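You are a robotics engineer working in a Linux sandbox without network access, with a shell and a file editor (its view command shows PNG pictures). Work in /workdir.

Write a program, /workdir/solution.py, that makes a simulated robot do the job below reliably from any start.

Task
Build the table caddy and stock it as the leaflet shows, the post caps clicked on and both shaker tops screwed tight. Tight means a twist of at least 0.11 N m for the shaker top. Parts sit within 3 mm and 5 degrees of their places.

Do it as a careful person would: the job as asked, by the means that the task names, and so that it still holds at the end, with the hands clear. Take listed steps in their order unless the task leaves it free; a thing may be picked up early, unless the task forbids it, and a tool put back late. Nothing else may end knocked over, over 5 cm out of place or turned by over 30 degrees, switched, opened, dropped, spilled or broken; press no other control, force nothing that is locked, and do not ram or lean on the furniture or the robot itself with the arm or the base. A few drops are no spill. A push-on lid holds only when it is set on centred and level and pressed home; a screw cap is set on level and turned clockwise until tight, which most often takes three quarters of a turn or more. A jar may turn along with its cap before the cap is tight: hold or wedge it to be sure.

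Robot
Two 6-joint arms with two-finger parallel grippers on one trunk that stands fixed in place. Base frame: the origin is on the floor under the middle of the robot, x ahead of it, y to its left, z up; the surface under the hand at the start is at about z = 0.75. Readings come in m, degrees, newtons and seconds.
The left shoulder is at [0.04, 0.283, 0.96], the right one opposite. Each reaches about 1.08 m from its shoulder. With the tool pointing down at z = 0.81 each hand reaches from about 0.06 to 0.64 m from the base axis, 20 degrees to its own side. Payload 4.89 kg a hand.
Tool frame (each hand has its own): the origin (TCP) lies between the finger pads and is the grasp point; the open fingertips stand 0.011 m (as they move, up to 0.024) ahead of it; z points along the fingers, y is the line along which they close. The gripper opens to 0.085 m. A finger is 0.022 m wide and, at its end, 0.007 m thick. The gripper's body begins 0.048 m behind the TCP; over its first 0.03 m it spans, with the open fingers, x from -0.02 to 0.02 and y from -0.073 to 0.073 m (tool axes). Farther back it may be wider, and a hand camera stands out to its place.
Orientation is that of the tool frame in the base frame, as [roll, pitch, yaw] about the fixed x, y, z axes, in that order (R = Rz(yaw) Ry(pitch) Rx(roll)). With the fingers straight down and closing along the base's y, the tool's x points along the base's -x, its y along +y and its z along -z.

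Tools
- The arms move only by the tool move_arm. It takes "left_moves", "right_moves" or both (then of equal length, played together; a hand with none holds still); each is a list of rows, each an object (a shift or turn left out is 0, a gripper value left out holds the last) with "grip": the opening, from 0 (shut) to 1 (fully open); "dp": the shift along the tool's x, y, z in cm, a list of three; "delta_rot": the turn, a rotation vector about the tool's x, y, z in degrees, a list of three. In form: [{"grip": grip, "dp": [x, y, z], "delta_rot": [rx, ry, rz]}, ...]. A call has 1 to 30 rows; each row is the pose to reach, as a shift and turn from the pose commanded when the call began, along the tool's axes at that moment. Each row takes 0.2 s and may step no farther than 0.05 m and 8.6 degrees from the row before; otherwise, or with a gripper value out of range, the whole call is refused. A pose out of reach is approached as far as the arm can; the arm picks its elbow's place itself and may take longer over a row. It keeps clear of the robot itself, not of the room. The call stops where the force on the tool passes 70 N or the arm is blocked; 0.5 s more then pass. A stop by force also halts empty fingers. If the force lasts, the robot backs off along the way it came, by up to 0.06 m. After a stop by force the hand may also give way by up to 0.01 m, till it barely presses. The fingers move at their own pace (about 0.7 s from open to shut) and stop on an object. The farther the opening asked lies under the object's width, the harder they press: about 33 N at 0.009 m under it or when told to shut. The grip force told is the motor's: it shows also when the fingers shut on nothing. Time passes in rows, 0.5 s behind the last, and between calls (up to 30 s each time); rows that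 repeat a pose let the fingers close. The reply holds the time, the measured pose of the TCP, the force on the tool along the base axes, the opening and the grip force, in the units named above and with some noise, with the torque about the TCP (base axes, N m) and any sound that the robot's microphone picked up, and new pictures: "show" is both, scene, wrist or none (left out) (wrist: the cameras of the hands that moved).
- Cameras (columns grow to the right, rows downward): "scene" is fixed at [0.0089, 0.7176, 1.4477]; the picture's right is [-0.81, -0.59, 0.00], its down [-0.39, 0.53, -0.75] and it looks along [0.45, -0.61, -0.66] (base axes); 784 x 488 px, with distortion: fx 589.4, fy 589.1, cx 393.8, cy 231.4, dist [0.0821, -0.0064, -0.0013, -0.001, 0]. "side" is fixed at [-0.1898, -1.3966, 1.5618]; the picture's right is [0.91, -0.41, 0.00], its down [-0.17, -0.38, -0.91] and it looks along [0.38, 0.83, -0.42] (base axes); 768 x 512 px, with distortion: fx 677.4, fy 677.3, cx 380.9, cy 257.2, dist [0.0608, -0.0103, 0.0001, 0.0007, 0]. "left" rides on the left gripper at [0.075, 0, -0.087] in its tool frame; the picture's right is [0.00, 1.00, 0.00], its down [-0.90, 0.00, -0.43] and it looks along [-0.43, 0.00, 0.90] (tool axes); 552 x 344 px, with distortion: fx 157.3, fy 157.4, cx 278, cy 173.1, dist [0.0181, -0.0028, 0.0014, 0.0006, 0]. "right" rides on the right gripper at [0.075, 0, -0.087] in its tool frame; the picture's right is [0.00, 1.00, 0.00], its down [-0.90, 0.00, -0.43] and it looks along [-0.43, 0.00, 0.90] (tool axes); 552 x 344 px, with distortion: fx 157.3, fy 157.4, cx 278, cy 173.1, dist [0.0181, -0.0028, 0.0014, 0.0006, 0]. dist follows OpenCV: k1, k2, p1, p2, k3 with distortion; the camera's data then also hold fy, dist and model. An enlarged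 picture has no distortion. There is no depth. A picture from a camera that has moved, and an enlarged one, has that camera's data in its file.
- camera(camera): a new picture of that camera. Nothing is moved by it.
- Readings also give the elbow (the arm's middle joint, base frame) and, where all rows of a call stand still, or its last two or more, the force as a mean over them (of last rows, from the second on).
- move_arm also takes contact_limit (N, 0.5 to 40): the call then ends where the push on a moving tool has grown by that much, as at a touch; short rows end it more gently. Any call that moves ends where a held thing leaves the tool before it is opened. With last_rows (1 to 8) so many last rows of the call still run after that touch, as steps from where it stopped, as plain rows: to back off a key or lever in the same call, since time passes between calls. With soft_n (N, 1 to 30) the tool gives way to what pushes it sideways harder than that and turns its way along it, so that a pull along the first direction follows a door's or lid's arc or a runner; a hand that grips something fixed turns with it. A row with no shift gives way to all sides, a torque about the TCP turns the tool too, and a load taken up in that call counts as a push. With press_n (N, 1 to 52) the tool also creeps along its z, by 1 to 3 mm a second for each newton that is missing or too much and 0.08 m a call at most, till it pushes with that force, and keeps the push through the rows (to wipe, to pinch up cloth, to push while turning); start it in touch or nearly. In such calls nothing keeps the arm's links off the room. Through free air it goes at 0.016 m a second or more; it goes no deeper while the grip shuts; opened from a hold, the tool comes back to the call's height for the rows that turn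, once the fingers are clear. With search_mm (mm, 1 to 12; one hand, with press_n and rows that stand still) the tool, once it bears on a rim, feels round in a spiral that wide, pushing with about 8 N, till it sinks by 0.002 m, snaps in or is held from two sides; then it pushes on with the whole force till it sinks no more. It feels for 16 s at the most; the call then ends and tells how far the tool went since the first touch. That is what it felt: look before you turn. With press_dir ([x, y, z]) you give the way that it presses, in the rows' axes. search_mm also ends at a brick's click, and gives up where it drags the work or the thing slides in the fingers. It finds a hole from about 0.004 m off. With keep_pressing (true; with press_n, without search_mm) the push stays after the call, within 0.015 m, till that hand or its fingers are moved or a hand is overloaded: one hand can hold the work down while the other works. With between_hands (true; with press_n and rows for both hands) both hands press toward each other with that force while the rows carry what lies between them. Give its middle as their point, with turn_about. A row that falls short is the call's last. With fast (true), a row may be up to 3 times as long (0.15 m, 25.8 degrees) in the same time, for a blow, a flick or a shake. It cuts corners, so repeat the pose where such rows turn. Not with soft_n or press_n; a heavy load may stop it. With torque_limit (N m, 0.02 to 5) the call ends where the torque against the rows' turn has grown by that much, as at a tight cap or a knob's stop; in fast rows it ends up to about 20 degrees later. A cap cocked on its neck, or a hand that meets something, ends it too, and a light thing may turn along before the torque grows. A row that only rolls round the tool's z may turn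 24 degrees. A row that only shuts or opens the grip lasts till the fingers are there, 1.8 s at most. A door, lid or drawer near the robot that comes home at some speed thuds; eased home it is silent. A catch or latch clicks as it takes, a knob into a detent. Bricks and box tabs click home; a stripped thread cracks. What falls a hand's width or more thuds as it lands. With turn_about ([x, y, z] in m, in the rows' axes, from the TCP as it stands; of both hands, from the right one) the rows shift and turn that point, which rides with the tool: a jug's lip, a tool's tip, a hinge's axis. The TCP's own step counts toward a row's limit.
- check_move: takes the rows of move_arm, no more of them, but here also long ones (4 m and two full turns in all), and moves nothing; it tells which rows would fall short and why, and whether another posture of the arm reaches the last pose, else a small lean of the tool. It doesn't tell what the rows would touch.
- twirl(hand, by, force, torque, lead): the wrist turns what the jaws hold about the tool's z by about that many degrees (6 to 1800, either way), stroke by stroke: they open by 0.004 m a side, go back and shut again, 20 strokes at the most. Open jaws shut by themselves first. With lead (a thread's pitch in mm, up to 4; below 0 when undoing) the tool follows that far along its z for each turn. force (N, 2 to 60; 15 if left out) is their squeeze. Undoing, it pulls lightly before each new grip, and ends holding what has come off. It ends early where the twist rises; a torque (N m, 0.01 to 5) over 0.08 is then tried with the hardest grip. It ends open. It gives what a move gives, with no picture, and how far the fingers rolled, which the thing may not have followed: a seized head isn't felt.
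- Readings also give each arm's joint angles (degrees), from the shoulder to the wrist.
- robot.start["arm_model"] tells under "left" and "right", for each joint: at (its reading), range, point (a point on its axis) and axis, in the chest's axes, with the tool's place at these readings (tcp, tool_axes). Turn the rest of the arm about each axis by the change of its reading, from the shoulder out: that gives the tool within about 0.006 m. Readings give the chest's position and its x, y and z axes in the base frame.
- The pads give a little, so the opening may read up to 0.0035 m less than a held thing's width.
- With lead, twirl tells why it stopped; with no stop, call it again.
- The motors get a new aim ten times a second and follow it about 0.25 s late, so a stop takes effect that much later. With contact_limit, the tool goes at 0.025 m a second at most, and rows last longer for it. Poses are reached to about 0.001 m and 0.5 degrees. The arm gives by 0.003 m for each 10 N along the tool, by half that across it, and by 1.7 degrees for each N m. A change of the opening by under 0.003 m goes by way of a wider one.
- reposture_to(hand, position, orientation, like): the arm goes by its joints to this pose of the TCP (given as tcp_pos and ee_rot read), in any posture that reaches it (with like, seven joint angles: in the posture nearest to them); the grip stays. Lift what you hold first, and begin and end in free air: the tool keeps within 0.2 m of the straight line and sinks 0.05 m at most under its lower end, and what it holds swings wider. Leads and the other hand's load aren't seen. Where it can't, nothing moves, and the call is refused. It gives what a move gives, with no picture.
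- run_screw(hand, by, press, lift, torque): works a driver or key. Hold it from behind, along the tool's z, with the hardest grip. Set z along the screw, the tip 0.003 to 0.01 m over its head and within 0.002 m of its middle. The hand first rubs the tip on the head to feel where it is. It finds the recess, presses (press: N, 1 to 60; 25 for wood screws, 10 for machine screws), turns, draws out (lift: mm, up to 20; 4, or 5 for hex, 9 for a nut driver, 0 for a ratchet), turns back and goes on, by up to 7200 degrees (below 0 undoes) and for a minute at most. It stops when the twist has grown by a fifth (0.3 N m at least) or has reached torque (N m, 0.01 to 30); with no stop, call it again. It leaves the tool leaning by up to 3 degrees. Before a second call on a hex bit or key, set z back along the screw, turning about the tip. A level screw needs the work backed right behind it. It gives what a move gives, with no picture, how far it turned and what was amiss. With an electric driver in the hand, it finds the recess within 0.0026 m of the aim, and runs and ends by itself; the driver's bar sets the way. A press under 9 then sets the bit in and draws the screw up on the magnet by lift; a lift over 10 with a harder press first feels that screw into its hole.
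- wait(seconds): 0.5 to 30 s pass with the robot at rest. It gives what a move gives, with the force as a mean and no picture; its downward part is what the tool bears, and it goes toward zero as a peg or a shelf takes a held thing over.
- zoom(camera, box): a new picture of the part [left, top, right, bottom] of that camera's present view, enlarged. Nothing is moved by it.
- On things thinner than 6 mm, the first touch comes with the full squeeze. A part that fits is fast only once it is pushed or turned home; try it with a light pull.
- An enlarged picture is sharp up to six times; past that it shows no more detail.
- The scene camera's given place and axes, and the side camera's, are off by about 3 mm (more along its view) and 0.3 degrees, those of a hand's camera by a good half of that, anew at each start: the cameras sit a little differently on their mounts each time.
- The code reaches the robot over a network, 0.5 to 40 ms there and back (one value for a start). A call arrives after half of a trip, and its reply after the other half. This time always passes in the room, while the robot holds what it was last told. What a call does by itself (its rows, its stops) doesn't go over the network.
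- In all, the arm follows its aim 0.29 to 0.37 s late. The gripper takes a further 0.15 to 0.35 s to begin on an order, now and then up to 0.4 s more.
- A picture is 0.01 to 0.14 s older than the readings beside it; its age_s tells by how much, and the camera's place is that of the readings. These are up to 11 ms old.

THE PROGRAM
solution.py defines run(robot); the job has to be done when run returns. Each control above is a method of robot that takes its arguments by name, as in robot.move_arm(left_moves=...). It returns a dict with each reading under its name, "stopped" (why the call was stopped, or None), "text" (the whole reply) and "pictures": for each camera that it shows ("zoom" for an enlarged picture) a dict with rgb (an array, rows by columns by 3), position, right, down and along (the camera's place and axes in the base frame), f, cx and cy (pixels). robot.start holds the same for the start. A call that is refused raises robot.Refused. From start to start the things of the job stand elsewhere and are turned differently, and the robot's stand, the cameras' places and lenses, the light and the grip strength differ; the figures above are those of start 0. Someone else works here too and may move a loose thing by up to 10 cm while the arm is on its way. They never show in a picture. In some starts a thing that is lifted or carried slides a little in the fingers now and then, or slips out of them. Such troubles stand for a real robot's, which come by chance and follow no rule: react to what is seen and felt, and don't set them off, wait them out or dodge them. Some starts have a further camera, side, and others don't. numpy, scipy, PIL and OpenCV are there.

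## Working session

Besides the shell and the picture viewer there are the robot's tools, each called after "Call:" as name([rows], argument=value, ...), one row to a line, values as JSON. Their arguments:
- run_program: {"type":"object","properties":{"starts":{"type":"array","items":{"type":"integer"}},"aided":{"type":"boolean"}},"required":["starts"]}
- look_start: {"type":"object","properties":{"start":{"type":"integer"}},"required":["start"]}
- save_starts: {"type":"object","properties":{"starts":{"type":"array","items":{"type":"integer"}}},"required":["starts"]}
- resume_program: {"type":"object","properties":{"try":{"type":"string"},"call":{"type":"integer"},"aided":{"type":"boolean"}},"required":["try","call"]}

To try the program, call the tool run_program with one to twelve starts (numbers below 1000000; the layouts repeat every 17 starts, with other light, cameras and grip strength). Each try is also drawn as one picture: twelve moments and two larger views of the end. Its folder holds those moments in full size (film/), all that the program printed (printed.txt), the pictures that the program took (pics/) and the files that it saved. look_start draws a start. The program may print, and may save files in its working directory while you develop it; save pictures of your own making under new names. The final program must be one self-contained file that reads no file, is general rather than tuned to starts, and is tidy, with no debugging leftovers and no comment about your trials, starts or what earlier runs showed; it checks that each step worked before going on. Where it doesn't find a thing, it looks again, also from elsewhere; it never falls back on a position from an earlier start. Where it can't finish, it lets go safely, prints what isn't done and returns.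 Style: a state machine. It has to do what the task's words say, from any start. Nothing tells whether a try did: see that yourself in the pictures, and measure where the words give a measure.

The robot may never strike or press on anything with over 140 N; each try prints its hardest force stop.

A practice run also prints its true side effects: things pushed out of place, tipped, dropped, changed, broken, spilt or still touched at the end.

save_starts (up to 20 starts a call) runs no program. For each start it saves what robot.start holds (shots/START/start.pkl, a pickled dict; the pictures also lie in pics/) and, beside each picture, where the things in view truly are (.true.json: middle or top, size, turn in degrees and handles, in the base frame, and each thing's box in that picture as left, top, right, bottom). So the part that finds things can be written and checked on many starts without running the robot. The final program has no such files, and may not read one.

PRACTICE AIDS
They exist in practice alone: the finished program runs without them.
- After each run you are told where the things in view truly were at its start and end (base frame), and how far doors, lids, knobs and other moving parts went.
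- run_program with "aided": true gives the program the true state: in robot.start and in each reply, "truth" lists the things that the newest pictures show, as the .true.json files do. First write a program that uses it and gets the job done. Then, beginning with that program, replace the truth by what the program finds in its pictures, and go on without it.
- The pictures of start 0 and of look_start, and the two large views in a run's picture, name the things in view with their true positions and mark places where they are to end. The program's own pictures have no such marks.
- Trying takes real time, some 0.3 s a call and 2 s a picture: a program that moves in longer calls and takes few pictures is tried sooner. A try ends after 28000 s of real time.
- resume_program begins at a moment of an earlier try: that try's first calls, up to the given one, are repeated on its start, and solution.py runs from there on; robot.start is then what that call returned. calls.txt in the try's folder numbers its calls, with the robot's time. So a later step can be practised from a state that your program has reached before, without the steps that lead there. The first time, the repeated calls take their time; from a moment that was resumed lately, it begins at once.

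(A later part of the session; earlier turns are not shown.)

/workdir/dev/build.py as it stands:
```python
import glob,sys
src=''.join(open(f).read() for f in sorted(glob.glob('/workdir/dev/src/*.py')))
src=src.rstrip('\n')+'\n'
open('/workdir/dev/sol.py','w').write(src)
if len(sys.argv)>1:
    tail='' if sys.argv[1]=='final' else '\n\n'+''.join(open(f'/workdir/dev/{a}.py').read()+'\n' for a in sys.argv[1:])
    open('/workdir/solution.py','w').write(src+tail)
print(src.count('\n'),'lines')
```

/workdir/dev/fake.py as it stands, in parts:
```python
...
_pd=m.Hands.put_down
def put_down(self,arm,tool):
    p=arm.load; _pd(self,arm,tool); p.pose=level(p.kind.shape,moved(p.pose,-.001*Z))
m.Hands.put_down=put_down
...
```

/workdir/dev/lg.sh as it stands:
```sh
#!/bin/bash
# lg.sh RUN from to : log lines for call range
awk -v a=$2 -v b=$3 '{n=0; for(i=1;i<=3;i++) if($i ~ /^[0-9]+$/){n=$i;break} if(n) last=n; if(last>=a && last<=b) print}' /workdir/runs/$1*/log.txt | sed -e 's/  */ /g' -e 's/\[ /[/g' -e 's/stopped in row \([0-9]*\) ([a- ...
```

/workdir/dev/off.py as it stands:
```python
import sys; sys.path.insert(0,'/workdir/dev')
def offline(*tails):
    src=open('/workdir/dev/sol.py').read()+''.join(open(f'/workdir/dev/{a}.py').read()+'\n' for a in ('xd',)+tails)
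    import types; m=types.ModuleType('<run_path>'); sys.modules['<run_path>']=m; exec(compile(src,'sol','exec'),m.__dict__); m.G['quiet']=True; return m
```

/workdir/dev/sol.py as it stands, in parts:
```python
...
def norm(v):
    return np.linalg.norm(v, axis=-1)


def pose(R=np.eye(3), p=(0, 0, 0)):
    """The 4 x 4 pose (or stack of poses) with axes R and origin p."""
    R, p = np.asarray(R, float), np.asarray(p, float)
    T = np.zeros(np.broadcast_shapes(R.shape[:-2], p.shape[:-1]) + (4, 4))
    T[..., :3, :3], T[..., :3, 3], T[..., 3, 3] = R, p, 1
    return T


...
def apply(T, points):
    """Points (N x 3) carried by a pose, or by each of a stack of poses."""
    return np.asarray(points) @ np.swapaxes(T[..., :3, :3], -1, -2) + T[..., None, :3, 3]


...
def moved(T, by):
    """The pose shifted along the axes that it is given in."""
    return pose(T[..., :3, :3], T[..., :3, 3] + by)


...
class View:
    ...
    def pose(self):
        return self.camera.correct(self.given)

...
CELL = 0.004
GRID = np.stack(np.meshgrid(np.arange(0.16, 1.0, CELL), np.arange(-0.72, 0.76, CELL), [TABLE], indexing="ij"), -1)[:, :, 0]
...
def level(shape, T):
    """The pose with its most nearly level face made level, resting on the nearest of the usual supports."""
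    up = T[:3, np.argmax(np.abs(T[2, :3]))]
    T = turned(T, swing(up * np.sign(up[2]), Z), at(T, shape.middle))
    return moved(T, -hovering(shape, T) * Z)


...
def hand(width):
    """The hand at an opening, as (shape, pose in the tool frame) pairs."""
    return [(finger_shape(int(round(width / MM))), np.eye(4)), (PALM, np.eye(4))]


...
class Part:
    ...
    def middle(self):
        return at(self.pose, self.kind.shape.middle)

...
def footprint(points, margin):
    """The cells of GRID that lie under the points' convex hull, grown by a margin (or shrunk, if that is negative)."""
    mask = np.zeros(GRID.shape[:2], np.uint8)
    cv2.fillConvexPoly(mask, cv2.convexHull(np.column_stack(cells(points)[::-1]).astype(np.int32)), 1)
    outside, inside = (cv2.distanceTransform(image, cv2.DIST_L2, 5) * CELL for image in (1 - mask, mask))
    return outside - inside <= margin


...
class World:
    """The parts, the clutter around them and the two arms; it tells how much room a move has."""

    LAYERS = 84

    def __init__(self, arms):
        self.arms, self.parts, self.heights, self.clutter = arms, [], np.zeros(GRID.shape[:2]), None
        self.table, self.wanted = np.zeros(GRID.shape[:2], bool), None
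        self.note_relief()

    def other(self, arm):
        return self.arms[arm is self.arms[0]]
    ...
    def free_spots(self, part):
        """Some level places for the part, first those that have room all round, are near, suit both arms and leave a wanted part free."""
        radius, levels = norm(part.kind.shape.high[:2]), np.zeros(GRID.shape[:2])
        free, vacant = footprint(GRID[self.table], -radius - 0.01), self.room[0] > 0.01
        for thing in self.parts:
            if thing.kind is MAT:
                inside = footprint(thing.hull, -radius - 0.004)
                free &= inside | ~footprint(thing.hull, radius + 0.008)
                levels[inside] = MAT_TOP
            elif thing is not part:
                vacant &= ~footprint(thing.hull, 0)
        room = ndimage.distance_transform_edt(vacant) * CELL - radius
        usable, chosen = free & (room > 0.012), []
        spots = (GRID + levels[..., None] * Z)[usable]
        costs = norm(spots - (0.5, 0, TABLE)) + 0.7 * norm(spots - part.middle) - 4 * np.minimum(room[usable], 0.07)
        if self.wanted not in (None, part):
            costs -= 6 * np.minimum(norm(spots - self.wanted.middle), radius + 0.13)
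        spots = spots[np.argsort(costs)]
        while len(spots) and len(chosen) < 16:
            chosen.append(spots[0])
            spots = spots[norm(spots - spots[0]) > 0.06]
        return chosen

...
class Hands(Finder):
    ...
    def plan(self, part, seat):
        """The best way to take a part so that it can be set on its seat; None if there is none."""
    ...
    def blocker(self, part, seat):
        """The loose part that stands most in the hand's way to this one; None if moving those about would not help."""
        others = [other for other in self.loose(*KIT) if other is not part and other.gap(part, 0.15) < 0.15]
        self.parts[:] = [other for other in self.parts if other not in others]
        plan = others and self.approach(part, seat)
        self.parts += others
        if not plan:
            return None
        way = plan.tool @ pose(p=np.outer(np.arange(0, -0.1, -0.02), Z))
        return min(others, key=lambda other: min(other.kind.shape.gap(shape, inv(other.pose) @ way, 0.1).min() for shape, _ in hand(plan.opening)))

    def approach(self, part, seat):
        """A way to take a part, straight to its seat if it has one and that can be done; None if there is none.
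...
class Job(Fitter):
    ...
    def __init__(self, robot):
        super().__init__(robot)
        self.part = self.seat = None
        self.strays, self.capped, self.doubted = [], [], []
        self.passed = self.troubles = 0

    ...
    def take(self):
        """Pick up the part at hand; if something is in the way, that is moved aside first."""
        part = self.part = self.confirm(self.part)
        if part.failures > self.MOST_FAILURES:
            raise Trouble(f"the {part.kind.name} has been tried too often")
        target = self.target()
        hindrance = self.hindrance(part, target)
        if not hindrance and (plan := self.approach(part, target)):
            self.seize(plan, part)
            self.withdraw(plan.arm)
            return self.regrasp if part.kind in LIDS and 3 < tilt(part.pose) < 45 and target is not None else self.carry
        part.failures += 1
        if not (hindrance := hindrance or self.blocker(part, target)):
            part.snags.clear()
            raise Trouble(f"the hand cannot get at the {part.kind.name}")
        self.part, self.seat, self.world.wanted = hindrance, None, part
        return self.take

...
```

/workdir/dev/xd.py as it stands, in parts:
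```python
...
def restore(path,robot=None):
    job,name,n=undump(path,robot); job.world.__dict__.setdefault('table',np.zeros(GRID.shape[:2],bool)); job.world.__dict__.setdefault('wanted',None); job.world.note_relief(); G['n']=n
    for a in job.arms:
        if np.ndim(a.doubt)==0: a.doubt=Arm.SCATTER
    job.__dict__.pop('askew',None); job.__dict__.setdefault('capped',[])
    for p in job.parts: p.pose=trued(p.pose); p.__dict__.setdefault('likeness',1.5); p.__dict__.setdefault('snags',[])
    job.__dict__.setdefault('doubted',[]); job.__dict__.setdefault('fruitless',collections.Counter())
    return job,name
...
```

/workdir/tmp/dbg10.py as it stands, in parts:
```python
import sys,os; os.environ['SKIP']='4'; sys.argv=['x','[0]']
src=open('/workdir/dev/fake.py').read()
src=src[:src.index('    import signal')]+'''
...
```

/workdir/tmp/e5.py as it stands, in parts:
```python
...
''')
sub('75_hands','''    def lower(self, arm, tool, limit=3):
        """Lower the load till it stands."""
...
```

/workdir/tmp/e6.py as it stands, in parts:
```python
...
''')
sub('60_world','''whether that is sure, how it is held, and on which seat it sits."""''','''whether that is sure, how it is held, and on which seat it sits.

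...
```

```bash
cd /workdir; tail -12 dev/fake.py; cat > tmp/p1.py <<'E'
s=open('/workdir/dev/fake.py').read()
s=s.replace("    p=arm.load; _pd(self,arm,tool); p.pose=level(p.kind.shape,moved(p.pose,-.001*Z))","    p=arm.load; _pd(self,arm,tool); p.pose=level(p.kind.shape,moved(p.pose,-.001*Z)); S.append('->(%.0f %.0f)'%tuple(p.middle[:2]*1e3))")
open('/workdir/dev/fake.py','w').write(s)
E
python3 tmp/p1.py; SKIP=4 timeout 570 python3 dev/fake.py "[16]" 2>&1 | cut -c1-620
```

```text
    if 'SKIP' in os.environ:
        for p in parts: p.sure=True
        job.world.note_relief()
    job.survey=lambda:job.choose if 'SKIP' in os.environ else job.count
    def seek(kind,near=None): raise SystemError('seek '+kind.name)
    job.seek=seek
    import signal
    def hang(*a): raise SystemError('hang')
    signal.signal(signal.SIGALRM,hang); signal.alarm(240)
    try: job.run()
    except Exception: traceback.print_exc(limit=-8)
    print(L,' '.join(S),'| %.0fs sim, %d zooms, %.0f cpu'%(R.r['clock'],R.zooms,time.time()-t0),flush=True)
The caddy is built and stocked.
16 napk:l1 ->(604 -104) post:r3 post:r3 post:r3 post:r2 ->(496 -76) post:l2 ->(460 -320) post:r2 salt:r4 chil:r4 pepp:l4 toot:r4 shak:r5 arc120 shak:r4 arc120 suga:l5 napk:r5 | 502s sim, 94 zooms, 67 cpu
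```

```bash
cd /workdir; timeout 570 python3 dev/fake.py "[16]" 2>&1 | cut -c1-620; python3 dev/fake.py "[]"; ls runs/049_start118/film | head -3;  grep -n "take\b" runs/049_start118/log.txt | sed -n 8,24p; grep "study" runs/049_start118/log.txt | head -14 | cut -c1-20,75-140
```

```text
Trouble: the salt pot cannot be brought to its place.
Not done: one post cap is not fitted; one salt pot is not fitted; one chilli pot is not fitted; one pepper pot is not fitted; one toothpick pot is not fitted; one shaker top is not fitted; one shaker top is not fitted; one sugar carton is not fitted; one napkin wad is not fitted.
16 long:l3 long:l4 end:l3 end:l3 hand:l3 divi:l3 divi:l3 salt:r1 ->(396 -152) post:r3 post:r3 post:r3 salt:r1 ->(396 -152) salt:r1 ->(396 -152) salt:r1 ->(396 -152) salt:r1 ->(396 -152) salt:r1 ->(396 -152) salt:r1 ->(396 -152) salt:r1 ->(396 -152) salt:r1 ->(396 -152) salt:r1 | 638s sim, 136 zooms, 102 cpu
00_0s.png
01_48s.png
02_127s.png
510:== 555 take 781s real 851 cpu 96 post cap
517:== 559 take 794s real 863 cpu 102 post cap
521:== 563 take 798s real 877 cpu 110 napkin wad
536:== 574 take 839s real 908 cpu 115 post cap
556:== 589 take 871s real 932 cpu 118 post cap
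594:== 631 take 944s real 1002 cpu 133 post cap
620:== 651 take 977s real 1029 cpu 134 post cap
643:== 668 take 1007s real 1054 cpu 136 post cap
644:== 668 take 1007s real 1062 cpu 143 napkin wad
661:== 682 take 1046s real 1090 cpu 149 post cap
676:== 693 take 1081s real 1123 cpu 158 post cap
712:== 726 take 1141s real 1179 cpu 167 toothpick pot
723:== 733 take 1155s real 1203 cpu 168 toothpick pot
737:== 744 take 1171s real 1237 cpu 169 toothpick pot
846:== 903 take 1381s real 1451 cpu 214 toothpick pot
859:== 913 take 1394s real 1459 cpu 215 toothpick pot
873:== 924 take 1409s real 1471 cpu 216 toothpick pot
 > 88 study PEPPER s2.0 37.0 750.0) yaw -176.6 tilt 0.1 col 0.39
 > 92 study CARTON s.9 165.9 750.0) yaw 110.5 tilt 0.1 col 0.94
 > 96 study TOP sup 76.5 -377.3 749.0) yaw -45.9 tilt 0.0 col 0.93
 > 100 study PICKS s -296.1 762.4) yaw 74.7 tilt 38.5 col 0.42
 > 104 study CHILLI 7 -196.4 758.6) yaw -98.7 tilt 0.1 col 0.83
 > 108 study SALT su.7 -159.9 757.8) yaw 159.1 tilt 0.1 col 0.93
 > 112 study WAD sup99.6 757.5) yaw -92.1 tilt 0.2 col 0.94
 > 116 study CAP sup3 8.0 749.8) yaw 140.4 tilt 0.0 col 0.92
 > 120 study CAP sup.1 -3.9 764.8) yaw 16.6 tilt 180.0 col 0.52
 > 124 study CAP sup0 -30.2 757.7) yaw -119.7 tilt 0.0 col 0.83
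 > 128 study CAP sup 15.0 749.4) yaw 81.7 tilt 0.0 col 0.93
 > 132 study TOP sup1 -259.8 758.4) yaw -56.0 tilt 0.0 col 0.77
 > 170 study CAP sup.1 -3.2 763.9) yaw -7.0 tilt 180.0 col 0.48
 > 174 study LONG su1 406.0 757.6) yaw -7.9 tilt 0.2 col 0.79
```

```bash
cd /workdir; python3 - <<'E'
import sys; sys.path.insert(0,'dev'); from ed import *
sub('60_world','self.table, self.wanted = np.zeros(GRID.shape[:2], bool), None','self.table, self.lanes = np.zeros(GRID.shape[:2], bool), []')
sub('60_world','''        if self.wanted not in (None, part):
            costs -= 6 * np.minimum(norm(spots - self.wanted.middle), radius + 0.13)
''','''        for lane in self.lanes:
            costs -= 6 * np.minimum(ndimage.distance_transform_edt(~footprint(lane, 0))[usable] * CELL - radius, 0.1)
''')
sub('60_world','are near, suit both arms and leave a wanted part free.','are near, suit both arms and keep off the lanes.')
sub('60_world','''    """The parts, the clutter around them and the two arms; it tells how much room a move has."""''','''    """The parts, the clutter around them and the two arms; it tells how much room a move has.

    Lanes are sets of points that parts are being moved away from."""''')
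sub('75_hands','''        way = plan.tool @ pose(p=np.outer(np.arange(0, -0.1, -0.02), Z))
''','''        way = plan.tool @ pose(p=np.outer(np.arange(0, -0.1, -0.02), Z))
        points = np.vstack([apply(plan.tool, shape.probes) for shape, _ in hand(plan.opening)])
        self.world.lanes.append(points[points[:, 2] < plan.tool[2, 3] + 0.13])
''')
sub('90_job','''        self.part, self.seat, self.world.wanted = hindrance, None, part
''','''        self.world.lanes.append(part.hull)
        self.part, self.seat = hindrance, None
''')
sub('90_job','''        self.part = self.seat = None
        for top in''','''        self.part = self.seat = None
        self.world.lanes.clear()
        for top in''')
s=open('/workdir/dev/xd.py').read()
s=s.replace("job.world.__dict__.setdefault('wanted',None)","job.world.__dict__.setdefault('lanes',[])")
open('/workdir/dev/xd.py','w').write(s)
E
python3 dev/build.py;  (timeout 570 python3 dev/fake.py "[16,14]" > tmp/f1.out 2>&1 & timeout 570 python3 dev/fake.py "[1,5,7,10,12,15]" > tmp/f2.out 2>&1; wait); cut -c1-420 tmp/f1.out tmp/f2.out
```

```text
2369 lines
The caddy is built and stocked.
16 long:l3 long:l4 end:l3 end:l3 hand:l3 divi:l3 divi:l3 salt:r1 ->(596 80) post:r3 post:r3 post:r3 napk:r1 ->(604 -104) post:r3 ->(400 -128) post:r2 chil:r4 pepp:l4 toot:r4 salt:l4 shak:r5 arc120 shak:r4 arc120 suga:l5 napk:r5 | 871s sim, 185 zooms, 63 cpu
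The caddy is built and stocked.
14 long:l3 long:l5 end:l3 end:l3 hand:l3 divi:l4 divi:l3 post:l3 post:r4 post:l3 post:r4 salt:r4 chil:l7 pepp:r4 toot:r4 shak:r4 arc120 shak:r4 ->(488 -60) shak:r4 arc120 suga:r5 napk:r5 | 835s sim, 175 zooms, 30 cpu
The caddy is built and stocked.
1 long:l3 long:l5 end:l3 end:l3 hand:l3 divi:l3 divi:l3 post:r3 post:r6 post:r3 post:r3 salt:l4 chil:r4 pepp:r4 toot:r4 shak:r3 ->(388 -332) shak:l7 arc120 shak:r4 arc120 suga:r6 napk:r5 | 852s sim, 176 zooms, 32 cpu
The caddy is built and stocked.
5 long:l3 long:l4 end:l3 end:l3 hand:l3 divi:l3 divi:l3 post:r3 post:r3 ->(496 -12) post:r3 post:r3 post:r3 salt:r4 chil:r4 pepp:r4 toot:r4 shak:r4 arc120 shak:r5 arc120 suga:r5 napk:r5 | 825s sim, 174 zooms, 28 cpu
The caddy is built and stocked.
7 long:l3 long:l4 end:l3 end:l3 hand:l3 divi:l3 divi:l3 post:r3 post:r3 post:r3 post:r5 salt:r4 chil:r4 pepp:r4 toot:r4 shak:r4 arc120 shak:r4 arc120 suga:r5 napk:r5 | 815s sim, 169 zooms, 26 cpu
The caddy is built and stocked.
10 long:l3 long:l4 end:l3 end:l3 hand:l3 divi:l3 divi:l3 post:r3 post:r3 post:r3 post:r4 salt:r4 chil:r4 pepp:r4 toot:r4 shak:r2 ->(652 -88) shak:r4 arc120 shak:r3 ->(668 -36) shak:r4 arc120 suga:r5 napk:r5 | 856s sim, 180 zooms, 36 cpu
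The caddy is built and stocked.
12 long:l3 long:l4 end:l3 end:l3 hand:l3 divi:l3 divi:l3 post:r4 ->(404 -12) post:r3 post:r3 post:r3 post:r4 salt:r4 chil:r4 pepp:r4 toot:r4 shak:r4 ->(460 -56) shak:r4 ->(428 -168) shak:r4 arc120 shak:r4 arc120 suga:r5 napk:r5 | 879s sim, 186 zooms, 40 cpu
The caddy is built and stocked.
15 long:l3 long:l4 end:l3 end:l3 hand:l3 divi:l3 divi:l3 post:r3 post:r3 post:r3 post:r3 salt:l4 chil:r4 pepp:r4 toot:r4 shak:r4 arc120 shak:r4 arc120 suga:r5 napk:r5 | 779s sim, 169 zooms, 38 cpu
```

```bash
cd /workdir; python3 dev/build.py xd; echo "049_start115:713:take 049_start118:726:take" > dev/resume.txt
```

```text
2369 lines
```

Call:
resume_program(try="049_start115", call=713)

```text
start 115: the program ran to its end; ended at 1655 s after 306 calls; force stops 0; side effects: none; picture: runs/050_start115/film.png
truly, at the start (base frame, m): caddy base middle [0.633, 0.112, 0.791], turned -100.0 degrees; handle board middle [0.568, 0.479, 0.833], turned 6.0 degrees; long board middle [0.572, 0.439, 0.785], turned 6.0 degrees; end board middle [0.513, 0.346, 0.785], turned 6.0 degrees; cross divider middle [0.518, 0.303, 0.785], turned 6.0 degrees; long board middle [0.577, 0.396, 0.785], turned 6.0 degrees; end board middle [0.649, 0.36, 0.785], turned 6.0 degrees; cross divider middle [0.653, 0.317, 0.785], turned 6.0 degrees; salt pot middle [0.463, 0.108, 0.789], turned -17.0 degrees; pepper pot middle [0.539, -0.202, 0.797], turned -147.0 degrees; chilli pot middle [0.697, -0.363, 0.793], turned 25.0 degrees; toothpick pot middle [0.518, -0.412, 0.79], turned -34.0 degrees; sugar sachet carton middle [0.603, -0.145, 0.792], turned -90.0 degrees; cream napkin wad middle [0.675, -0.145, 0.81], turned -90.0 degrees; post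 cap middle [0.433, 0.179, 0.757], turned 41.0 degrees; post cap middle [0.499, -0.265, 0.765], turned -107.0 degrees
truly, at the end (base frame, m): caddy base middle [0.632, 0.113, 0.791], turned -100.0 degrees; handle board middle [0.633, 0.114, 0.843], turned -100.0 degrees; long board middle [0.578, 0.123, 0.795], turned -100.0 degrees; end board middle [0.612, 0.002, 0.795], turned -11.0 degrees; cross divider middle [0.622, 0.056, 0.795], turned -11.0 degrees; long board middle [0.686, 0.104, 0.795], turned -100.0 degrees; end board middle [0.653, 0.226, 0.795], turned -11.0 degrees; cross divider middle [0.643, 0.171, 0.795], turned -8.0 degrees; salt pot middle [0.623, 0.201, 0.807], turned -10.0 degrees; pepper pot middle [0.592, 0.035, 0.807], turned -99.0 degrees; chilli pot middle [0.671, 0.191, 0.807], turned 169.0 degrees; toothpick pot middle [0.64, 0.025, 0.808], turned -10.0 degrees; sugar sachet carton middle [0.606, 0.118, 0.802], turned -101.0 degrees; cream napkin wad middle [0.659, 0.108, 0.82], turned -101.0 degrees; post cap middle [0.558, 0.011, 0.831], turned 23.0 degrees; post cap middle [0.599, 0.235, 0.831], turned -74.0 degrees
resume /workdir/runs/049_start115/ck/0713_take_1151.4.pkl
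879 Trouble: the sugar carton slipped out of the fingers.
968 Trouble: the napkin wad does not enter its pocket.
1019 The caddy is built and stocked.
```

Call:
resume_program(try="049_start118", call=726)

```text
start 118: the program crashed; ended at 1141 s after 0 calls; force stops 0; side effects: none; picture: runs/051_start118/film.png
truly, at the start (base frame, m): caddy base middle [0.467, 0.135, 0.791], turned 92.0 degrees; handle board middle [0.455, 0.489, 0.833], turned -8.0 degrees; long board middle [0.449, 0.449, 0.785], turned -8.0 degrees; end board middle [0.37, 0.373, 0.785], turned -8.0 degrees; cross divider middle [0.364, 0.33, 0.785], turned -8.0 degrees; long board middle [0.443, 0.406, 0.785], turned -8.0 degrees; end board middle [0.505, 0.354, 0.785], turned -8.0 degrees; cross divider middle [0.499, 0.312, 0.785], turned -8.0 degrees; salt pot middle [0.399, -0.16, 0.797], turned -21.0 degrees; pepper pot middle [0.342, 0.037, 0.789], turned 94.0 degrees; chilli pot middle [0.513, -0.196, 0.797], turned 81.0 degrees; toothpick pot middle [0.566, -0.302, 0.794], turned -106.0 degrees; sugar sachet carton middle [0.313, 0.166, 0.784], turned 111.0 degrees; cream napkin wad middle [0.516, -0.099, 0.81], turned -92.0 degrees; post cap middle [0.574, 0.008, 0.757], turned 67.0 degrees; post cap middle [0.279, 0.015, 0.757], turned -161.0 degrees
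truly, at the end (base frame, m): caddy base middle [0.468, 0.132, 0.791], turned 92.0 degrees; handle board middle [0.467, 0.131, 0.843], turned -88.0 degrees; long board middle [0.413, 0.13, 0.795], turned -88.0 degrees; end board middle [0.472, 0.017, 0.795], turned 2.0 degrees; cross divider middle [0.47, 0.072, 0.795], turned 2.0 degrees; long board middle [0.523, 0.134, 0.795], turned -88.0 degrees; end board middle [0.463, 0.245, 0.795], turned 2.0 degrees; cross divider middle [0.465, 0.189, 0.795], turned 2.0 degrees; salt pot middle [0.399, -0.16, 0.797], turned -21.0 degrees; pepper pot middle [0.342, 0.037, 0.789], turned 94.0 degrees; chilli pot middle [0.513, -0.196, 0.797], turned 81.0 degrees; toothpick pot middle [0.566, -0.302, 0.794], turned -106.0 degrees; sugar sachet carton middle [0.312, 0.166, 0.784], turned 111.0 degrees; cream napkin wad middle [0.336, -0.088, 0.81], turned -60.0 degrees; post cap middle [0.517, 0.248, 0.831], turned 125.0 degrees; post cap middle [0.408, 0.243, 0.831], turned -102.0 degrees
Traceback (most recent call last):
  File "solution.py", line 2480, in run
    path=[f for w in want for f in glob.glob('/workdir/runs/%s*/ck/%04d_%s*_%.1f.pkl'%(w.split(':')[0],int(w.split(':')[1]),w.split(':')[2],robot.start['clock']))][0]
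         ~~~~~~~~~~~~~~~~~~~~~~~~~~~~~~~~~~~~~~~~~~~~~~~~~~~~~~~~~~~~~~~~~~~~~~~~~~~~~~~~~~~~~~~~~~~~~~~~~~~~~~~~~~~~~~~~~~~~~~~~~~~~~~~~~~~~~~~~~~~~~~~~~~~~~~~~~~^^^
IndexError: list index out of range
```

```bash
cd /workdir; ls runs/049_start118/ck | grep "^072"; sed -n '724,729p' runs/049_start118/calls.txt | cut -c1-150; grep -v "^    " runs/050_start115/log.txt | cut -c1-170 | head -70; tail -18 runs/050_start115/log.txt
```

```text
0726_choose_1140.7.pkl
0726_take_1140.7.pkl
0729_recover_1149.6.pkl
724 1140.7 s move_arm
725 1140.8 s zoom
726 1140.8 s zoom
727 1145.8 s move_arm
728 1145.8 s zoom
729 1149.6 s move_arm
== 713 take 1151s real 794 cpu 1 shaker top
 > 717 study TOP sup 0.37 n 254 d=(11.2 -12.5 -63.6) r=(-98.0 35.2 108.2) (534.0 -79.9 760.3) yaw -96.2 tilt 84.1 col 0.17
 > detect shaker top 1.04(466 -125 t170) 0.67(641 221 t158) 0.48(704 -420 t77) 0.28(451 -104 t101) 0.27(451 -179 t101) 0.22(546 -329 t105)
 > 734 study TOP sup 0.67 n 246 d=(0.4 0.3 0.4) r=(4.5 -9.9 -88.8) (466.7 -125.3 774.1) yaw -141.4 tilt 179.9 col 0.76
 > seize shaker top right cost 1.4 open 49 tool (460.0 -109.9 784.3) yaw 113.6 tilt 135.0 grasp (-16.8 0.0 -10.2) yaw 180.0 tilt 45.0
 > 736 still_there TOP sup 0.72 n 149 d=(-0.1 -0.5 0.1) r=(0.0 0.0 -0.7) (467.0 -125.6 774.0) yaw -140.7 tilt 179.9 
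== 739 carry 1198s real 836 cpu 14 shaker top
 > 740 refit_load TOP sup 0.56 n 147 d=(1.8 0.1 0.8) r=(0.2 -0.5 0.0) (467.1 -127.0 827.4) yaw -66.3 tilt 179.5 
== 744 choose 1209s real 845 cpu 15 shaker top
== 744 take 1209s real 845 cpu 15 shaker top
 > 748 study TOP sup 0.60 n 261 d=(-1.3 2.3 -1.2) r=(-3.7 0.3 -0.1) (457.8 -49.7 767.1) yaw -86.7 tilt 90.2 col 0.59
 > seize shaker top right cost 1.7 open 49 tool (456.5 -29.5 780.7) yaw 93.6 tilt 134.8 grasp (-13.6 0.0 20.2) yaw 0.0 tilt 135.0
 > 750 still_there TOP sup 0.64 n 127 d=(0.1 -0.1 0.1) r=(0.1 0.1 0.0) (457.8 -49.6 766.9) yaw -87.2 tilt 90.2 
== 755 carry 1230s real 863 cpu 21 shaker top
 > 756 refit_load TOP sup 0.73 n 99 d=(0.6 -0.1 -0.2) r=(0.1 -0.9 0.0) (457.1 -50.1 826.5) yaw 117.7 tilt 89.5 
== 760 choose 1242s real 874 cpu 22 shaker top
== 760 take 1242s real 874 cpu 22 shaker top
 > 764 study TOP sup 0.73 n 260 d=(-2.6 1.0 -4.1) r=(0.0 -0.1 130.4) (459.3 -43.6 749.5) yaw -139.6 tilt 0.1 col 0.69
 > seize shaker top right cost 3.8 open 49 tool (459.3 -43.6 779.1) yaw 85.4 tilt 179.9 grasp (0.0 0.0 29.6) yaw 180.0 tilt 180.0
 > 766 still_there TOP sup 0.81 n 127 d=(-0.2 -0.1 0.0) r=(0.0 -0.0 1.0) (459.4 -43.3 749.6) yaw -138.6 tilt 0.1 
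== 769 carry 1257s real 886 cpu 24 shaker top
== 770 fit 1264s real 892 cpu 24 shaker top
 > 773 match_caddy BASE sup 0.42 n 1517 d=(-0.7 0.8 0.1) r=(0.0 -0.0 0.1) (632.3 113.4 749.8) yaw -100.5 tilt 0.0 
 > 775 refit_load TOP sup 0.75 n 180 d=(-0.3 -0.0 -0.2) r=(-0.2 0.3 0.0) (590.4 34.6 870.4) yaw 49.5 tilt 0.4 
 > 777 examine PEPPER sup 0.60 n 201 d=(0.8 -0.9 0.4) r=(-0.1 -0.1 -0.1) (590.7 34.5 768.2) yaw -100.6 tilt 0.1 
== 784 screw 1278s real 911 cpu 26 shaker top
== 812 choose 1353s real 1006 cpu 26 shaker top
== 812 inspect 1353s real 1006 cpu 26 
 > 823 match_caddy BASE sup 0.51 n 2711 d=(0.2 0.3 0.0) r=(0.0 -0.0 0.1) (632.5 113.2 749.8) yaw -100.4 tilt 0.0 
 > 823 examine SHAKER sup 0.65 n 325 d=(0.1 -0.3 0.1) r=(-0.0 0.1 -3.0) (622.2 200.7 767.9) yaw -103.3 tilt 0.1 
 > 823 examine SHAKER sup 0.62 n 324 d=(-1.3 -0.6 0.1) r=(0.0 -0.0 -4.4) (591.8 36.1 767.9) yaw -104.8 tilt 0.0 
== 823 adjust 1362s real 1015 cpu 29 
 > seize shaker left cost 2.7 open 49 tool (591.7 36.2 863.7) yaw -179.8 tilt 180.0 grasp (0.0 0.0 95.8) yaw -165.0 tilt 180.0
 > 825 still_there SHAKER sup 0.63 n 190 d=(-0.4 -0.3 0.1) r=(0.0 0.1 2.2) (591.6 36.6 768.1) yaw -102.6 tilt 0.1 
== 832 inspect 1380s real 1028 cpu 29 
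 > 842 match_caddy BASE sup 0.48 n 2703 d=(-0.1 -0.2 0.1) r=(-0.0 0.0 -0.0) (632.3 113.3 749.9) yaw -100.4 tilt 0.0 
 > 842 examine SHAKER sup 0.67 n 311 d=(0.4 -0.1 0.1) r=(-0.0 0.0 -3.1) (622.1 200.6 768.1) yaw -103.4 tilt 0.1 
 > 842 examine SHAKER sup 0.67 n 379 d=(-0.4 0.1 0.2) r=(-0.0 -0.0 -0.1) (592.0 35.3 768.2) yaw -100.5 tilt 0.0 
== 842 adjust 1385s real 1035 cpu 31 
 > seize shaker left cost 3.5 open 49 tool (622.2 200.5 863.9) yaw 166.6 tilt 179.9 grasp (0.0 0.0 95.8) yaw 180.0 tilt 180.0
 > 844 still_there SHAKER sup 0.66 n 201 d=(-0.2 -0.1 0.1) r=(-0.1 -0.0 0.2) (622.1 200.8 768.2) yaw -103.3 tilt 0.1 
== 849 inspect 1402s real 1045 cpu 32 
 > 859 match_caddy BASE sup 0.46 n 2665 d=(-0.1 -0.2 0.0) r=(-0.0 0.0 -0.0) (632.1 113.4 750.0) yaw -100.4 tilt 0.0 
 > 859 examine SHAKER sup 0.66 n 342 d=(-0.4 0.2 0.2) r=(-0.1 -0.0 0.8) (622.5 201.4 768.1) yaw -99.6 tilt 0.1 
 > 859 examine SHAKER sup 0.65 n 324 d=(-0.2 0.3 0.0) r=(-0.0 -0.1 0.7) (592.0 35.2 768.0) yaw -99.7 tilt 0.1 
== 859 choose 1407s real 1052 cpu 34 
== 859 take 1407s real 1052 cpu 34 sugar carton
 > seize sugar carton right cost 1.8 open 53 tool (603.0 -204.5 828.1) yaw -90.0 tilt 135.1 grasp (59.3 0.0 70.1) yaw 0.0 tilt 135.0
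 > 861 still_there CARTON sup 0.83 n 80 d=(-0.5 -0.1 0.2) r=(0.1 0.1 0.0) (602.7 -144.9 758.1) yaw -89.8 tilt 0.0 
== 864 carry 1425s real 1065 cpu 37 sugar carton
 > 865 refit_load CARTON sup 0.64 n 77 d=(-0.1 0.4 0.3) r=(0.1 0.2 -0.0) (602.3 -143.3 883.6) yaw -89.8 tilt 0.4 
== 869 choose 1433s real 1072 cpu 38 sugar carton
== 869 take 1433s real 1072 cpu 38 sugar carton
 > 874 study CARTON sup 0.64 n 200 d=(-0.3 0.3 -0.4) r=(-0.0 -0.7 179.9) (528.7 -135.7 757.9) yaw 90.1 tilt 0.1 col 1.00
 > seize sugar carton right cost 5.2 open 53 tool (528.6 -194.8 835.9) yaw -89.9 tilt 171.1 grasp (59.0 0.0 78.1) yaw 0.0 tilt 171.2
 > 876 still_there CARTON sup 0.81 n 66 d=(-0.1 0.1 -0.0) r=(0.0 0.0 0.0) (528.6 -135.8 757.9) yaw 90.1 tilt 0.1 
!! 879 Trouble: the sugar carton slipped out of the fingers.
== 879 recover 1453s real 1084 cpu 39 sugar carton
== 883 take 1459s real 1086 cpu 39 sugar carton
 > 887 study CARTON sup 0.65 n 216 d=(19.8 0.4 -46.8) r=(0.1 0.0 -178.2) (529.4 -155.6 758.3) yaw 91.8 tilt 0.2 col 0.95
 > seize sugar carton right cost 5.3 open 53 tool (530.9 -214.6 836.3) yaw -88.2 tilt 171.2 grasp (59.0 0.0 78.1) yaw 0.0 tilt 171.2
 > 889 still_there CARTON sup 0.78 n 66 d=(-0.1 0.1 -0.0) r=(0.0 0.1 0.1) (529.3 -155.7 758.2) yaw 91.8 tilt 0.2 
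== 892 carry 1474s real 1096 cpu 40 sugar carton
== 893 fit 1478s real 1099 cpu 40 sugar carton
 > 896 match_caddy BASE sup 0.51 n 1190 d=(0.1 -0.1 0.0) r=(-0.0 0.0 -0.1) (632.0 113.3 750.0) yaw -100.5 tilt 0.0 
 > 898 refit_load CARTON sup 0.65 n 197 d=(-0.2 -0.1 0.0) r=(-0.0 -0.1 0.2) (604.2 118.7 946.1) yaw -100.3 tilt 4.1 
== 915 choose 1508s real 1125 cpu 42 sugar carton
== 915 inspect 1508s real 1125 cpu 42 
 > 924 match_caddy BASE sup 0.46 n 2598 d=(-0.1 0.3 -0.0) r=(0.0 -0.0 0.1) (632.3 113.3 750.0) yaw -100.4 tilt 0.0 
 > 924 examine CARTON sup 0.78 n 97 d=(5.7 -1.1 0.8) r=(0.0 -0.0 0.5) (603.3 112.8 768.8) yaw -100.0 tilt 0.0 
END 1655s real 1252 cpu 54 base (632.1 113.7 750.2) yaw -100.4 tilt 0.0
  final divider d=(-1.1 -1.0 0.2) r=(0.2 0.0 0.8)
  final divider d=(-0.6 -1.0 0.2) r=(-0.2 -0.0 0.2)
  final end board d=(-0.5 -0.1 -0.1) r=(-0.0 -0.0 0.0)
  final end board d=(0.1 0.4 0.0) r=(0.1 -0.0 -0.2)
  final long board d=(-0.5 -0.2 -0.3) r=(0.1 0.0 -0.0)
  final long board d=(-0.4 0.3 -0.2) r=(0.0 0.1 0.1)
  final handle d=(0.1 -0.5 0.0) r=(-0.0 0.0 -0.0)
  final sugar carton d=(0.6 0.4 -0.2) r=(-0.0 -0.0 -0.0)
  final napkin wad d=(1.3 0.6 0.4) r=(-0.1 -0.0 -0.6)
  final chilli pot d=(0.7 0.2 0.7) r=(-0.0 -0.0 -0.6)
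  final shaker d=(-0.4 0.2 0.2) r=(-0.1 -0.0 0.8)
  final toothpick pot d=(-0.1 -0.5 1.1) r=(-0.1 -0.0 0.5)
  final shaker d=(-0.2 0.3 0.0) r=(-0.0 -0.1 0.7)
  final post cap d=(0.0 0.0 -0.0) r=(-0.0 0.0 -0.0)
  final post cap d=(-0.0 -0.0 -0.0) r=(-0.0 -0.0 -0.0)
  final post cap d=(0.0 -0.0 -0.0) r=(-0.0 0.0 -0.0)
  final post cap d=(-0.0 0.0 -0.0) r=(-0.0 0.0 -0.0)
```

View /workdir/runs/050_start115/film.png

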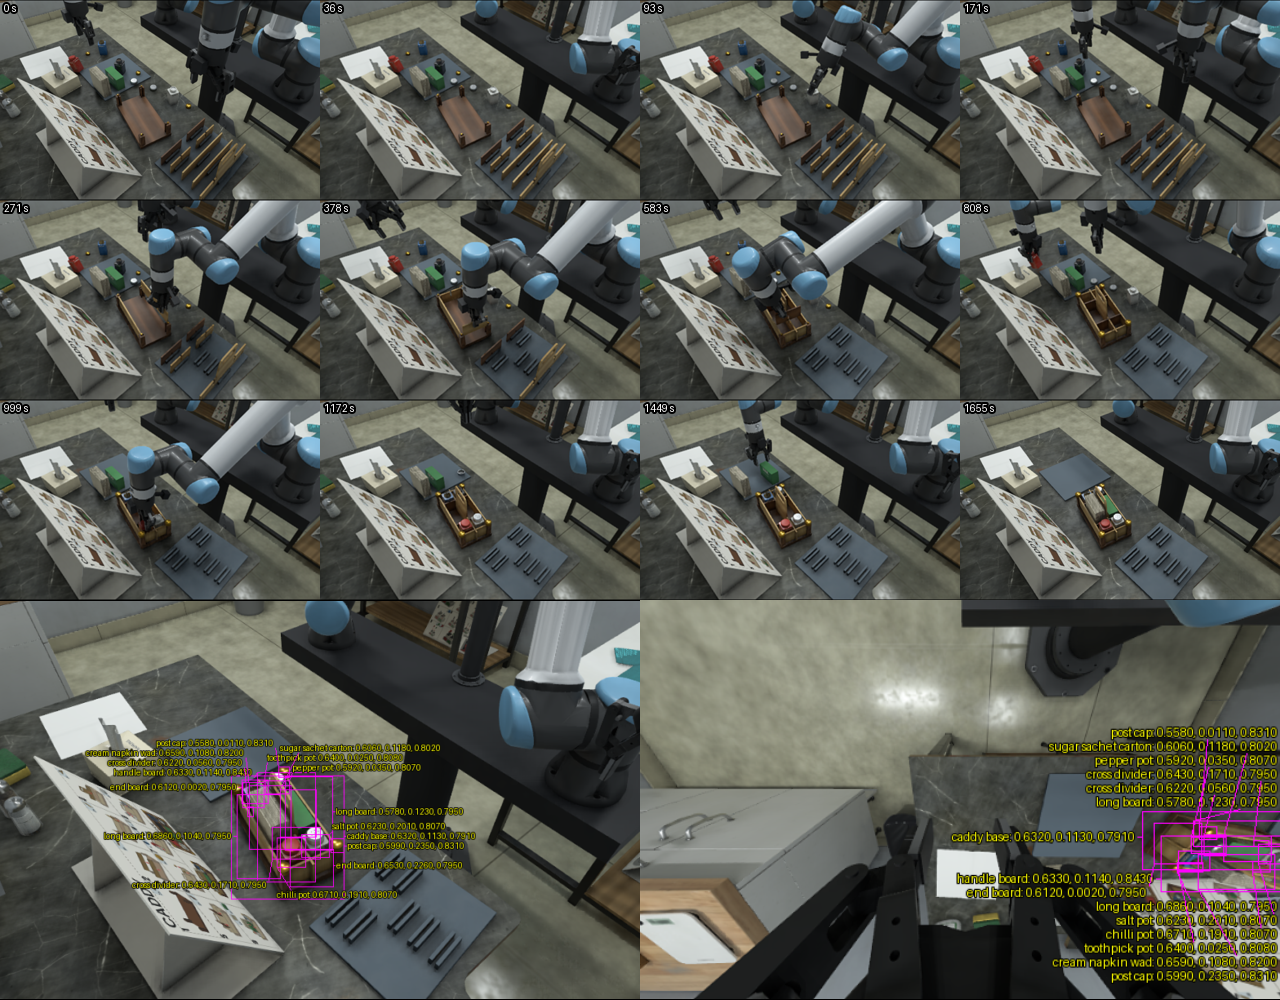

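```bash
cd /workdir; python3 - <<'E'
s=open('/workdir/dev/xd.py').read()
a=s.index("        path=[f for w in want"); b=s.index("\n",a)
s=s[:a]+"        path=min((f for w in want for f in glob.glob('/workdir/runs/%s*/ck/%04d_%s_*.pkl'%(w.split(':')[0],int(w.split(':')[1]),w.split(':')[2]))),key=lambda f:abs(float(f.split('_')[-1][:-4])-robot.start['clock']))"+s[b:]
open('/workdir/dev/xd.py','w').write(s)
E
python3 dev/build.py xd; dev/lg.sh 050_start115 925 1000 170 | grep -v "^ [0-9]* [0-9.]* [lr] [0-9]* True" | head -60
```

```text
2369 lines
 925 1521.7 l 10 w60 True [597.8 113. 909. ] err [-4.6 -0. 0.4] [-0.2 0.1 -0.1] F=[0.2 0.3 -0.1] M=[0.01 -0.01 -0.01] w=60.9 
 926 1525.5 l 15 contact=3 False [598.5 112.9 854.6] err [-3.9 -0.1 2. ] [-0.2 0. -0.1] F=[0.1 -0.1 0.9] M=[0.04 -0.03 0. ] w=60.9 STOP15 touch
 927 1528.2 l 6 press_n=7 True [598.5 112.9 854.4] err [0. 0. -0.2] [0.2 -0. 0.1] F=[-2.3 0.2 7.4] M=[0.02 0.06 -0.03] w=59.7 
 928 1530.9 l 10 press_n=7 True [601.3 118.6 854.1] err [0.1 -1.2 -0.3] [-0.3 -0. -0.1] F=[0.2 -3.2 8.5] M=[-0.18 0.09 0.03] w=61.2 
== 930 inspect 1535s real 1147 cpu 43 
 > 938 match_caddy BASE sup 0.47 n 2894 d=(-0.0 0.1 0.1) r=(0.0 -0.0 0.1) (632.3 113.3 750.1) yaw -100.3 tilt 0.0 
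 > 938 examine CARTON sup 0.77 n 111 d=(0.2 0.3 -0.2) r=(-0.0 -0.0 -0.2) (605.8 117.9 767.9) yaw -100.5 tilt 0.0 
== 938 choose 1540s real 1153 cpu 45 
== 938 take 1540s real 1153 cpu 45 napkin wad
 > seize napkin wad right cost 5.6 open 52 tool (675.5 -205.4 861.9) yaw -89.8 tilt 169.4 grasp (60.1 0.0 104.3) yaw 0.0 tilt 169.5
 939 1545.2 r 14 w52 True [673.1 -218.9 931.9] err [-2.6 -0.7 1.2] [-0.1 0.2 -0.2] F=[-0.4 0.4 0. ] M=[0.03 0.02 0.02] w=51.7 
 > 940 still_there WAD sup 0.70 n 74 d=(-0.8 -0.2 -0.1) r=(0.1 0.1 0.2) (674.8 -144.4 757.6) yaw -89.6 tilt 0.1 
 941 1549.5 r 18 contact=4 True [675.1 -205.9 860.2] err [-0.4 -0.5 -1.7] [-0.1 0.2 -0.2] F=[0. 0.2 -0.2] M=[0.02 -0.01 0.01] w=51.7 
 943 1552.3 r 1 w0 True [675.1 -205.9 861.4] err [-0.2 -0.3 -0.2] [-0. 0.1 0.1] F=[-0.8 -0.2 0.4] M=[0. 0.02 0.01] w=38.1 
== 944 carry 1554s real 1161 cpu 45 napkin wad
== 946 fit 1561s real 1167 cpu 47 napkin wad
 > 949 match_caddy BASE sup 0.52 n 1496 d=(0.5 -0.2 0.1) r=(-0.0 0.0 -0.1) (632.1 112.9 750.1) yaw -100.5 tilt 0.0 
 > 951 refit_load WAD sup 0.60 n 233 d=(-0.3 0.3 0.7) r=(0.0 -0.2 -0.4) (658.7 108.8 947.5) yaw -100.9 tilt 2.3 
 955 1574.5 r 39 contact=4 False [647.2 43.2 926. ] err [-0. 0.6 34.1] [-0. -0.1 0.1] F=[-0.1 -0.2 1.4] M=[-0.02 -0.03 -0.03] w=38.1 STOP3 touch
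 958 1577.3 r 10 contact=4 False [647.2 39.5 926.2] err [0.5 -0.2 34.3] [-0. -0.1 0.1] F=[-0.8 -0.7 0.8] M=[-0.04 0.03 0.01] w=38.1 STOP3 touch
 961 1580.3 r 10 contact=4 False [646.3 45.2 926.1] err [-1.4 -0.4 34.2] [-0. -0.1 0.2] F=[0. -0.2 1.5] M=[0.03 0.03 0.02] w=38.1 STOP3 touch
 964 1583.2 r 10 contact=4 False [651. 42.3 926.1] err [1.3 0.1 34.2] [0.3 0.2 -0.4] F=[0. -0.2 1.1] M=[0. 0. -0.03] w=38.1 STOP3 touch
 967 1586.0 r 10 contact=4 False [644.2 43.4 926.1] err [-0.5 0.3 34.2] [-0.1 -0. 0.1] F=[-0.2 0.8 1.4] M=[0.02 0.03 0. ] w=38.1 STOP3 touch
!! 968 Trouble: the napkin wad does not enter its pocket.
== 968 recover 1587s real 1194 cpu 48 napkin wad
 969 1588.2 l 1 w66 True [585.4 339.8 1193.9] err [0.8 -1.2 -0.6] [0.2 0.1 0. ] F=[0.4 -0.4 -0.1] M=[-0.02 0.04 -0.01] w=65.9 
 971 1590.2 r 1 w0 True [644.8 43.1 930.3] err [0.6 -0.3 0.2] [-0. -0.1 0.1] F=[0.4 0.8 -0.9] M=[-0.03 0.03 -0.02] w=38.1 
== 972 carry 1593s real 1198 cpu 48 napkin wad
== 973 fit 1596s real 1200 cpu 48 napkin wad
 > 976 match_caddy BASE sup 0.45 n 1493 d=(-0.2 -0.0 0.1) r=(-0.0 0.0 -0.0) (632.1 113.1 750.2) yaw -100.5 tilt 0.0 
 > 978 refit_load WAD sup 0.60 n 232 d=(4.0 0.1 -2.3) r=(-0.1 -2.2 0.2) (658.5 102.9 943.3) yaw -100.3 tilt 0.2 
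 982 1608.9 r 39 contact=4 True [645.6 41.7 893. ] err [-1. -1.2 1. ] [-0. 0. -0.1] F=[-0.4 0. 0.1] M=[-0.06 0.02 -0.02] w=38.1 
 983 1610.3 r 4 contact=4 True [646. 42.5 878.1] err [-0.6 -0.4 -0.2] [-0. -0.1 -0.2] F=[0.5 -0.7 -0.8] M=[0.01 0.01 -0.01] w=38.1 
 987 1614.4 r 2 contact=3 True [646.2 43.3 870.9] err [-0.4 0.4 1.4] [-0.1 0. 0.4] F=[-0.3 -0.2 0.1] M=[-0.06 0.04 -0.01] w=38.1 
 988 1616.1 r 1 w43 True [646.4 43.3 870. ] err [-0.2 0.4 0.5] [-0.1 0. -0.1] F=[0.6 0.2 0.1] M=[0.01 0.05 0. ] w=42.7 
== 989 choose 1619s real 1221 cpu 49 napkin wad
== 989 inspect 1619s real 1221 cpu 49 
 > 999 match_caddy BASE sup 0.45 n 2357 d=(-0.3 0.2 -0.0) r=(0.0 -0.0 0.1) (632.4 113.3 750.1) yaw -100.4 tilt 0.0 
 > 999 examine CARTON sup 0.77 n 152 d=(0.5 0.3 0.1) r=(0.0 -0.1 -0.1) (605.8 117.7 768.2) yaw -100.6 tilt 0.1 
 > 999 examine WAD sup 0.53 n 223 d=(2.3 0.3 0.4) r=(-0.2 -0.1 -1.0) (659.0 106.1 768.6) yaw -101.4 tilt 0.2 
== 999 adjust 1624s real 1228 cpu 51 
```

Call:
resume_program(try="049_start118", call=726)

```text
start 118: the program ran to its end; ended at 1790 s after 349 calls; force stops 0; side effects: none; picture: runs/052_start118/film.png
truly, at the start (base frame, m): caddy base middle [0.467, 0.135, 0.791], turned 92.0 degrees; handle board middle [0.455, 0.489, 0.833], turned -8.0 degrees; long board middle [0.449, 0.449, 0.785], turned -8.0 degrees; end board middle [0.37, 0.373, 0.785], turned -8.0 degrees; cross divider middle [0.364, 0.33, 0.785], turned -8.0 degrees; long board middle [0.443, 0.406, 0.785], turned -8.0 degrees; end board middle [0.505, 0.354, 0.785], turned -8.0 degrees; cross divider middle [0.499, 0.312, 0.785], turned -8.0 degrees; salt pot middle [0.399, -0.16, 0.797], turned -21.0 degrees; pepper pot middle [0.342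, 0.037, 0.789], turned 94.0 degrees; chilli pot middle [0.513, -0.196, 0.797], turned 81.0 degrees; toothpick pot middle [0.566, -0.302, 0.794], turned -106.0 degrees; sugar sachet carton middle [0.313, 0.166, 0.784], turned 111.0 degrees; cream napkin wad middle [0.516, -0.099, 0.81], turned -92.0 degrees; post cap middle [0.574, 0.008, 0.757], turned 67.0 degrees; post cap middle [0.279, 0.015, 0.757], turned -161.0 degrees
truly, at the end (base frame, m): caddy base middle [0.468, 0.132, 0.791], turned 92.0 degrees; handle board middle [0.469, 0.131, 0.843], turned -88.0 degrees; long board middle [0.413, 0.129, 0.795], turned -88.0 degrees; end board middle [0.473, 0.018, 0.795], turned 2.0 degrees; cross divider middle [0.471, 0.073, 0.795], turned 4.0 degrees; long board middle [0.523, 0.134, 0.795], turned -88.0 degrees; end board middle [0.464, 0.246, 0.795], turned 2.0 degrees; cross divider middle [0.466, 0.19, 0.795], turned 3.0 degrees; salt pot middle [0.439, 0.215, 0.807], turned 0.0 degrees; pepper pot middle [0.445, 0.047, 0.807], turned 90.0 degrees; chilli pot middle [0.491, 0.216, 0.807], turned -178.0 degrees; toothpick pot middle [0.499, 0.048, 0.808], turned -88.0 degrees; sugar sachet carton middle [0.441, 0.13, 0.802], turned 93.0 degrees; cream napkin wad middle [0.495, 0.133, 0.82], turned -88.0 degrees; post cap middle [0.409, 0.244, 0.831], turned -102.0 degrees; post cap middle [0.418, 0.016, 0.831], turned -54.0 degrees
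resume /workdir/runs/049_start118/ck/0726_take_1140.7.pkl
1075 The caddy is built and stocked.
```

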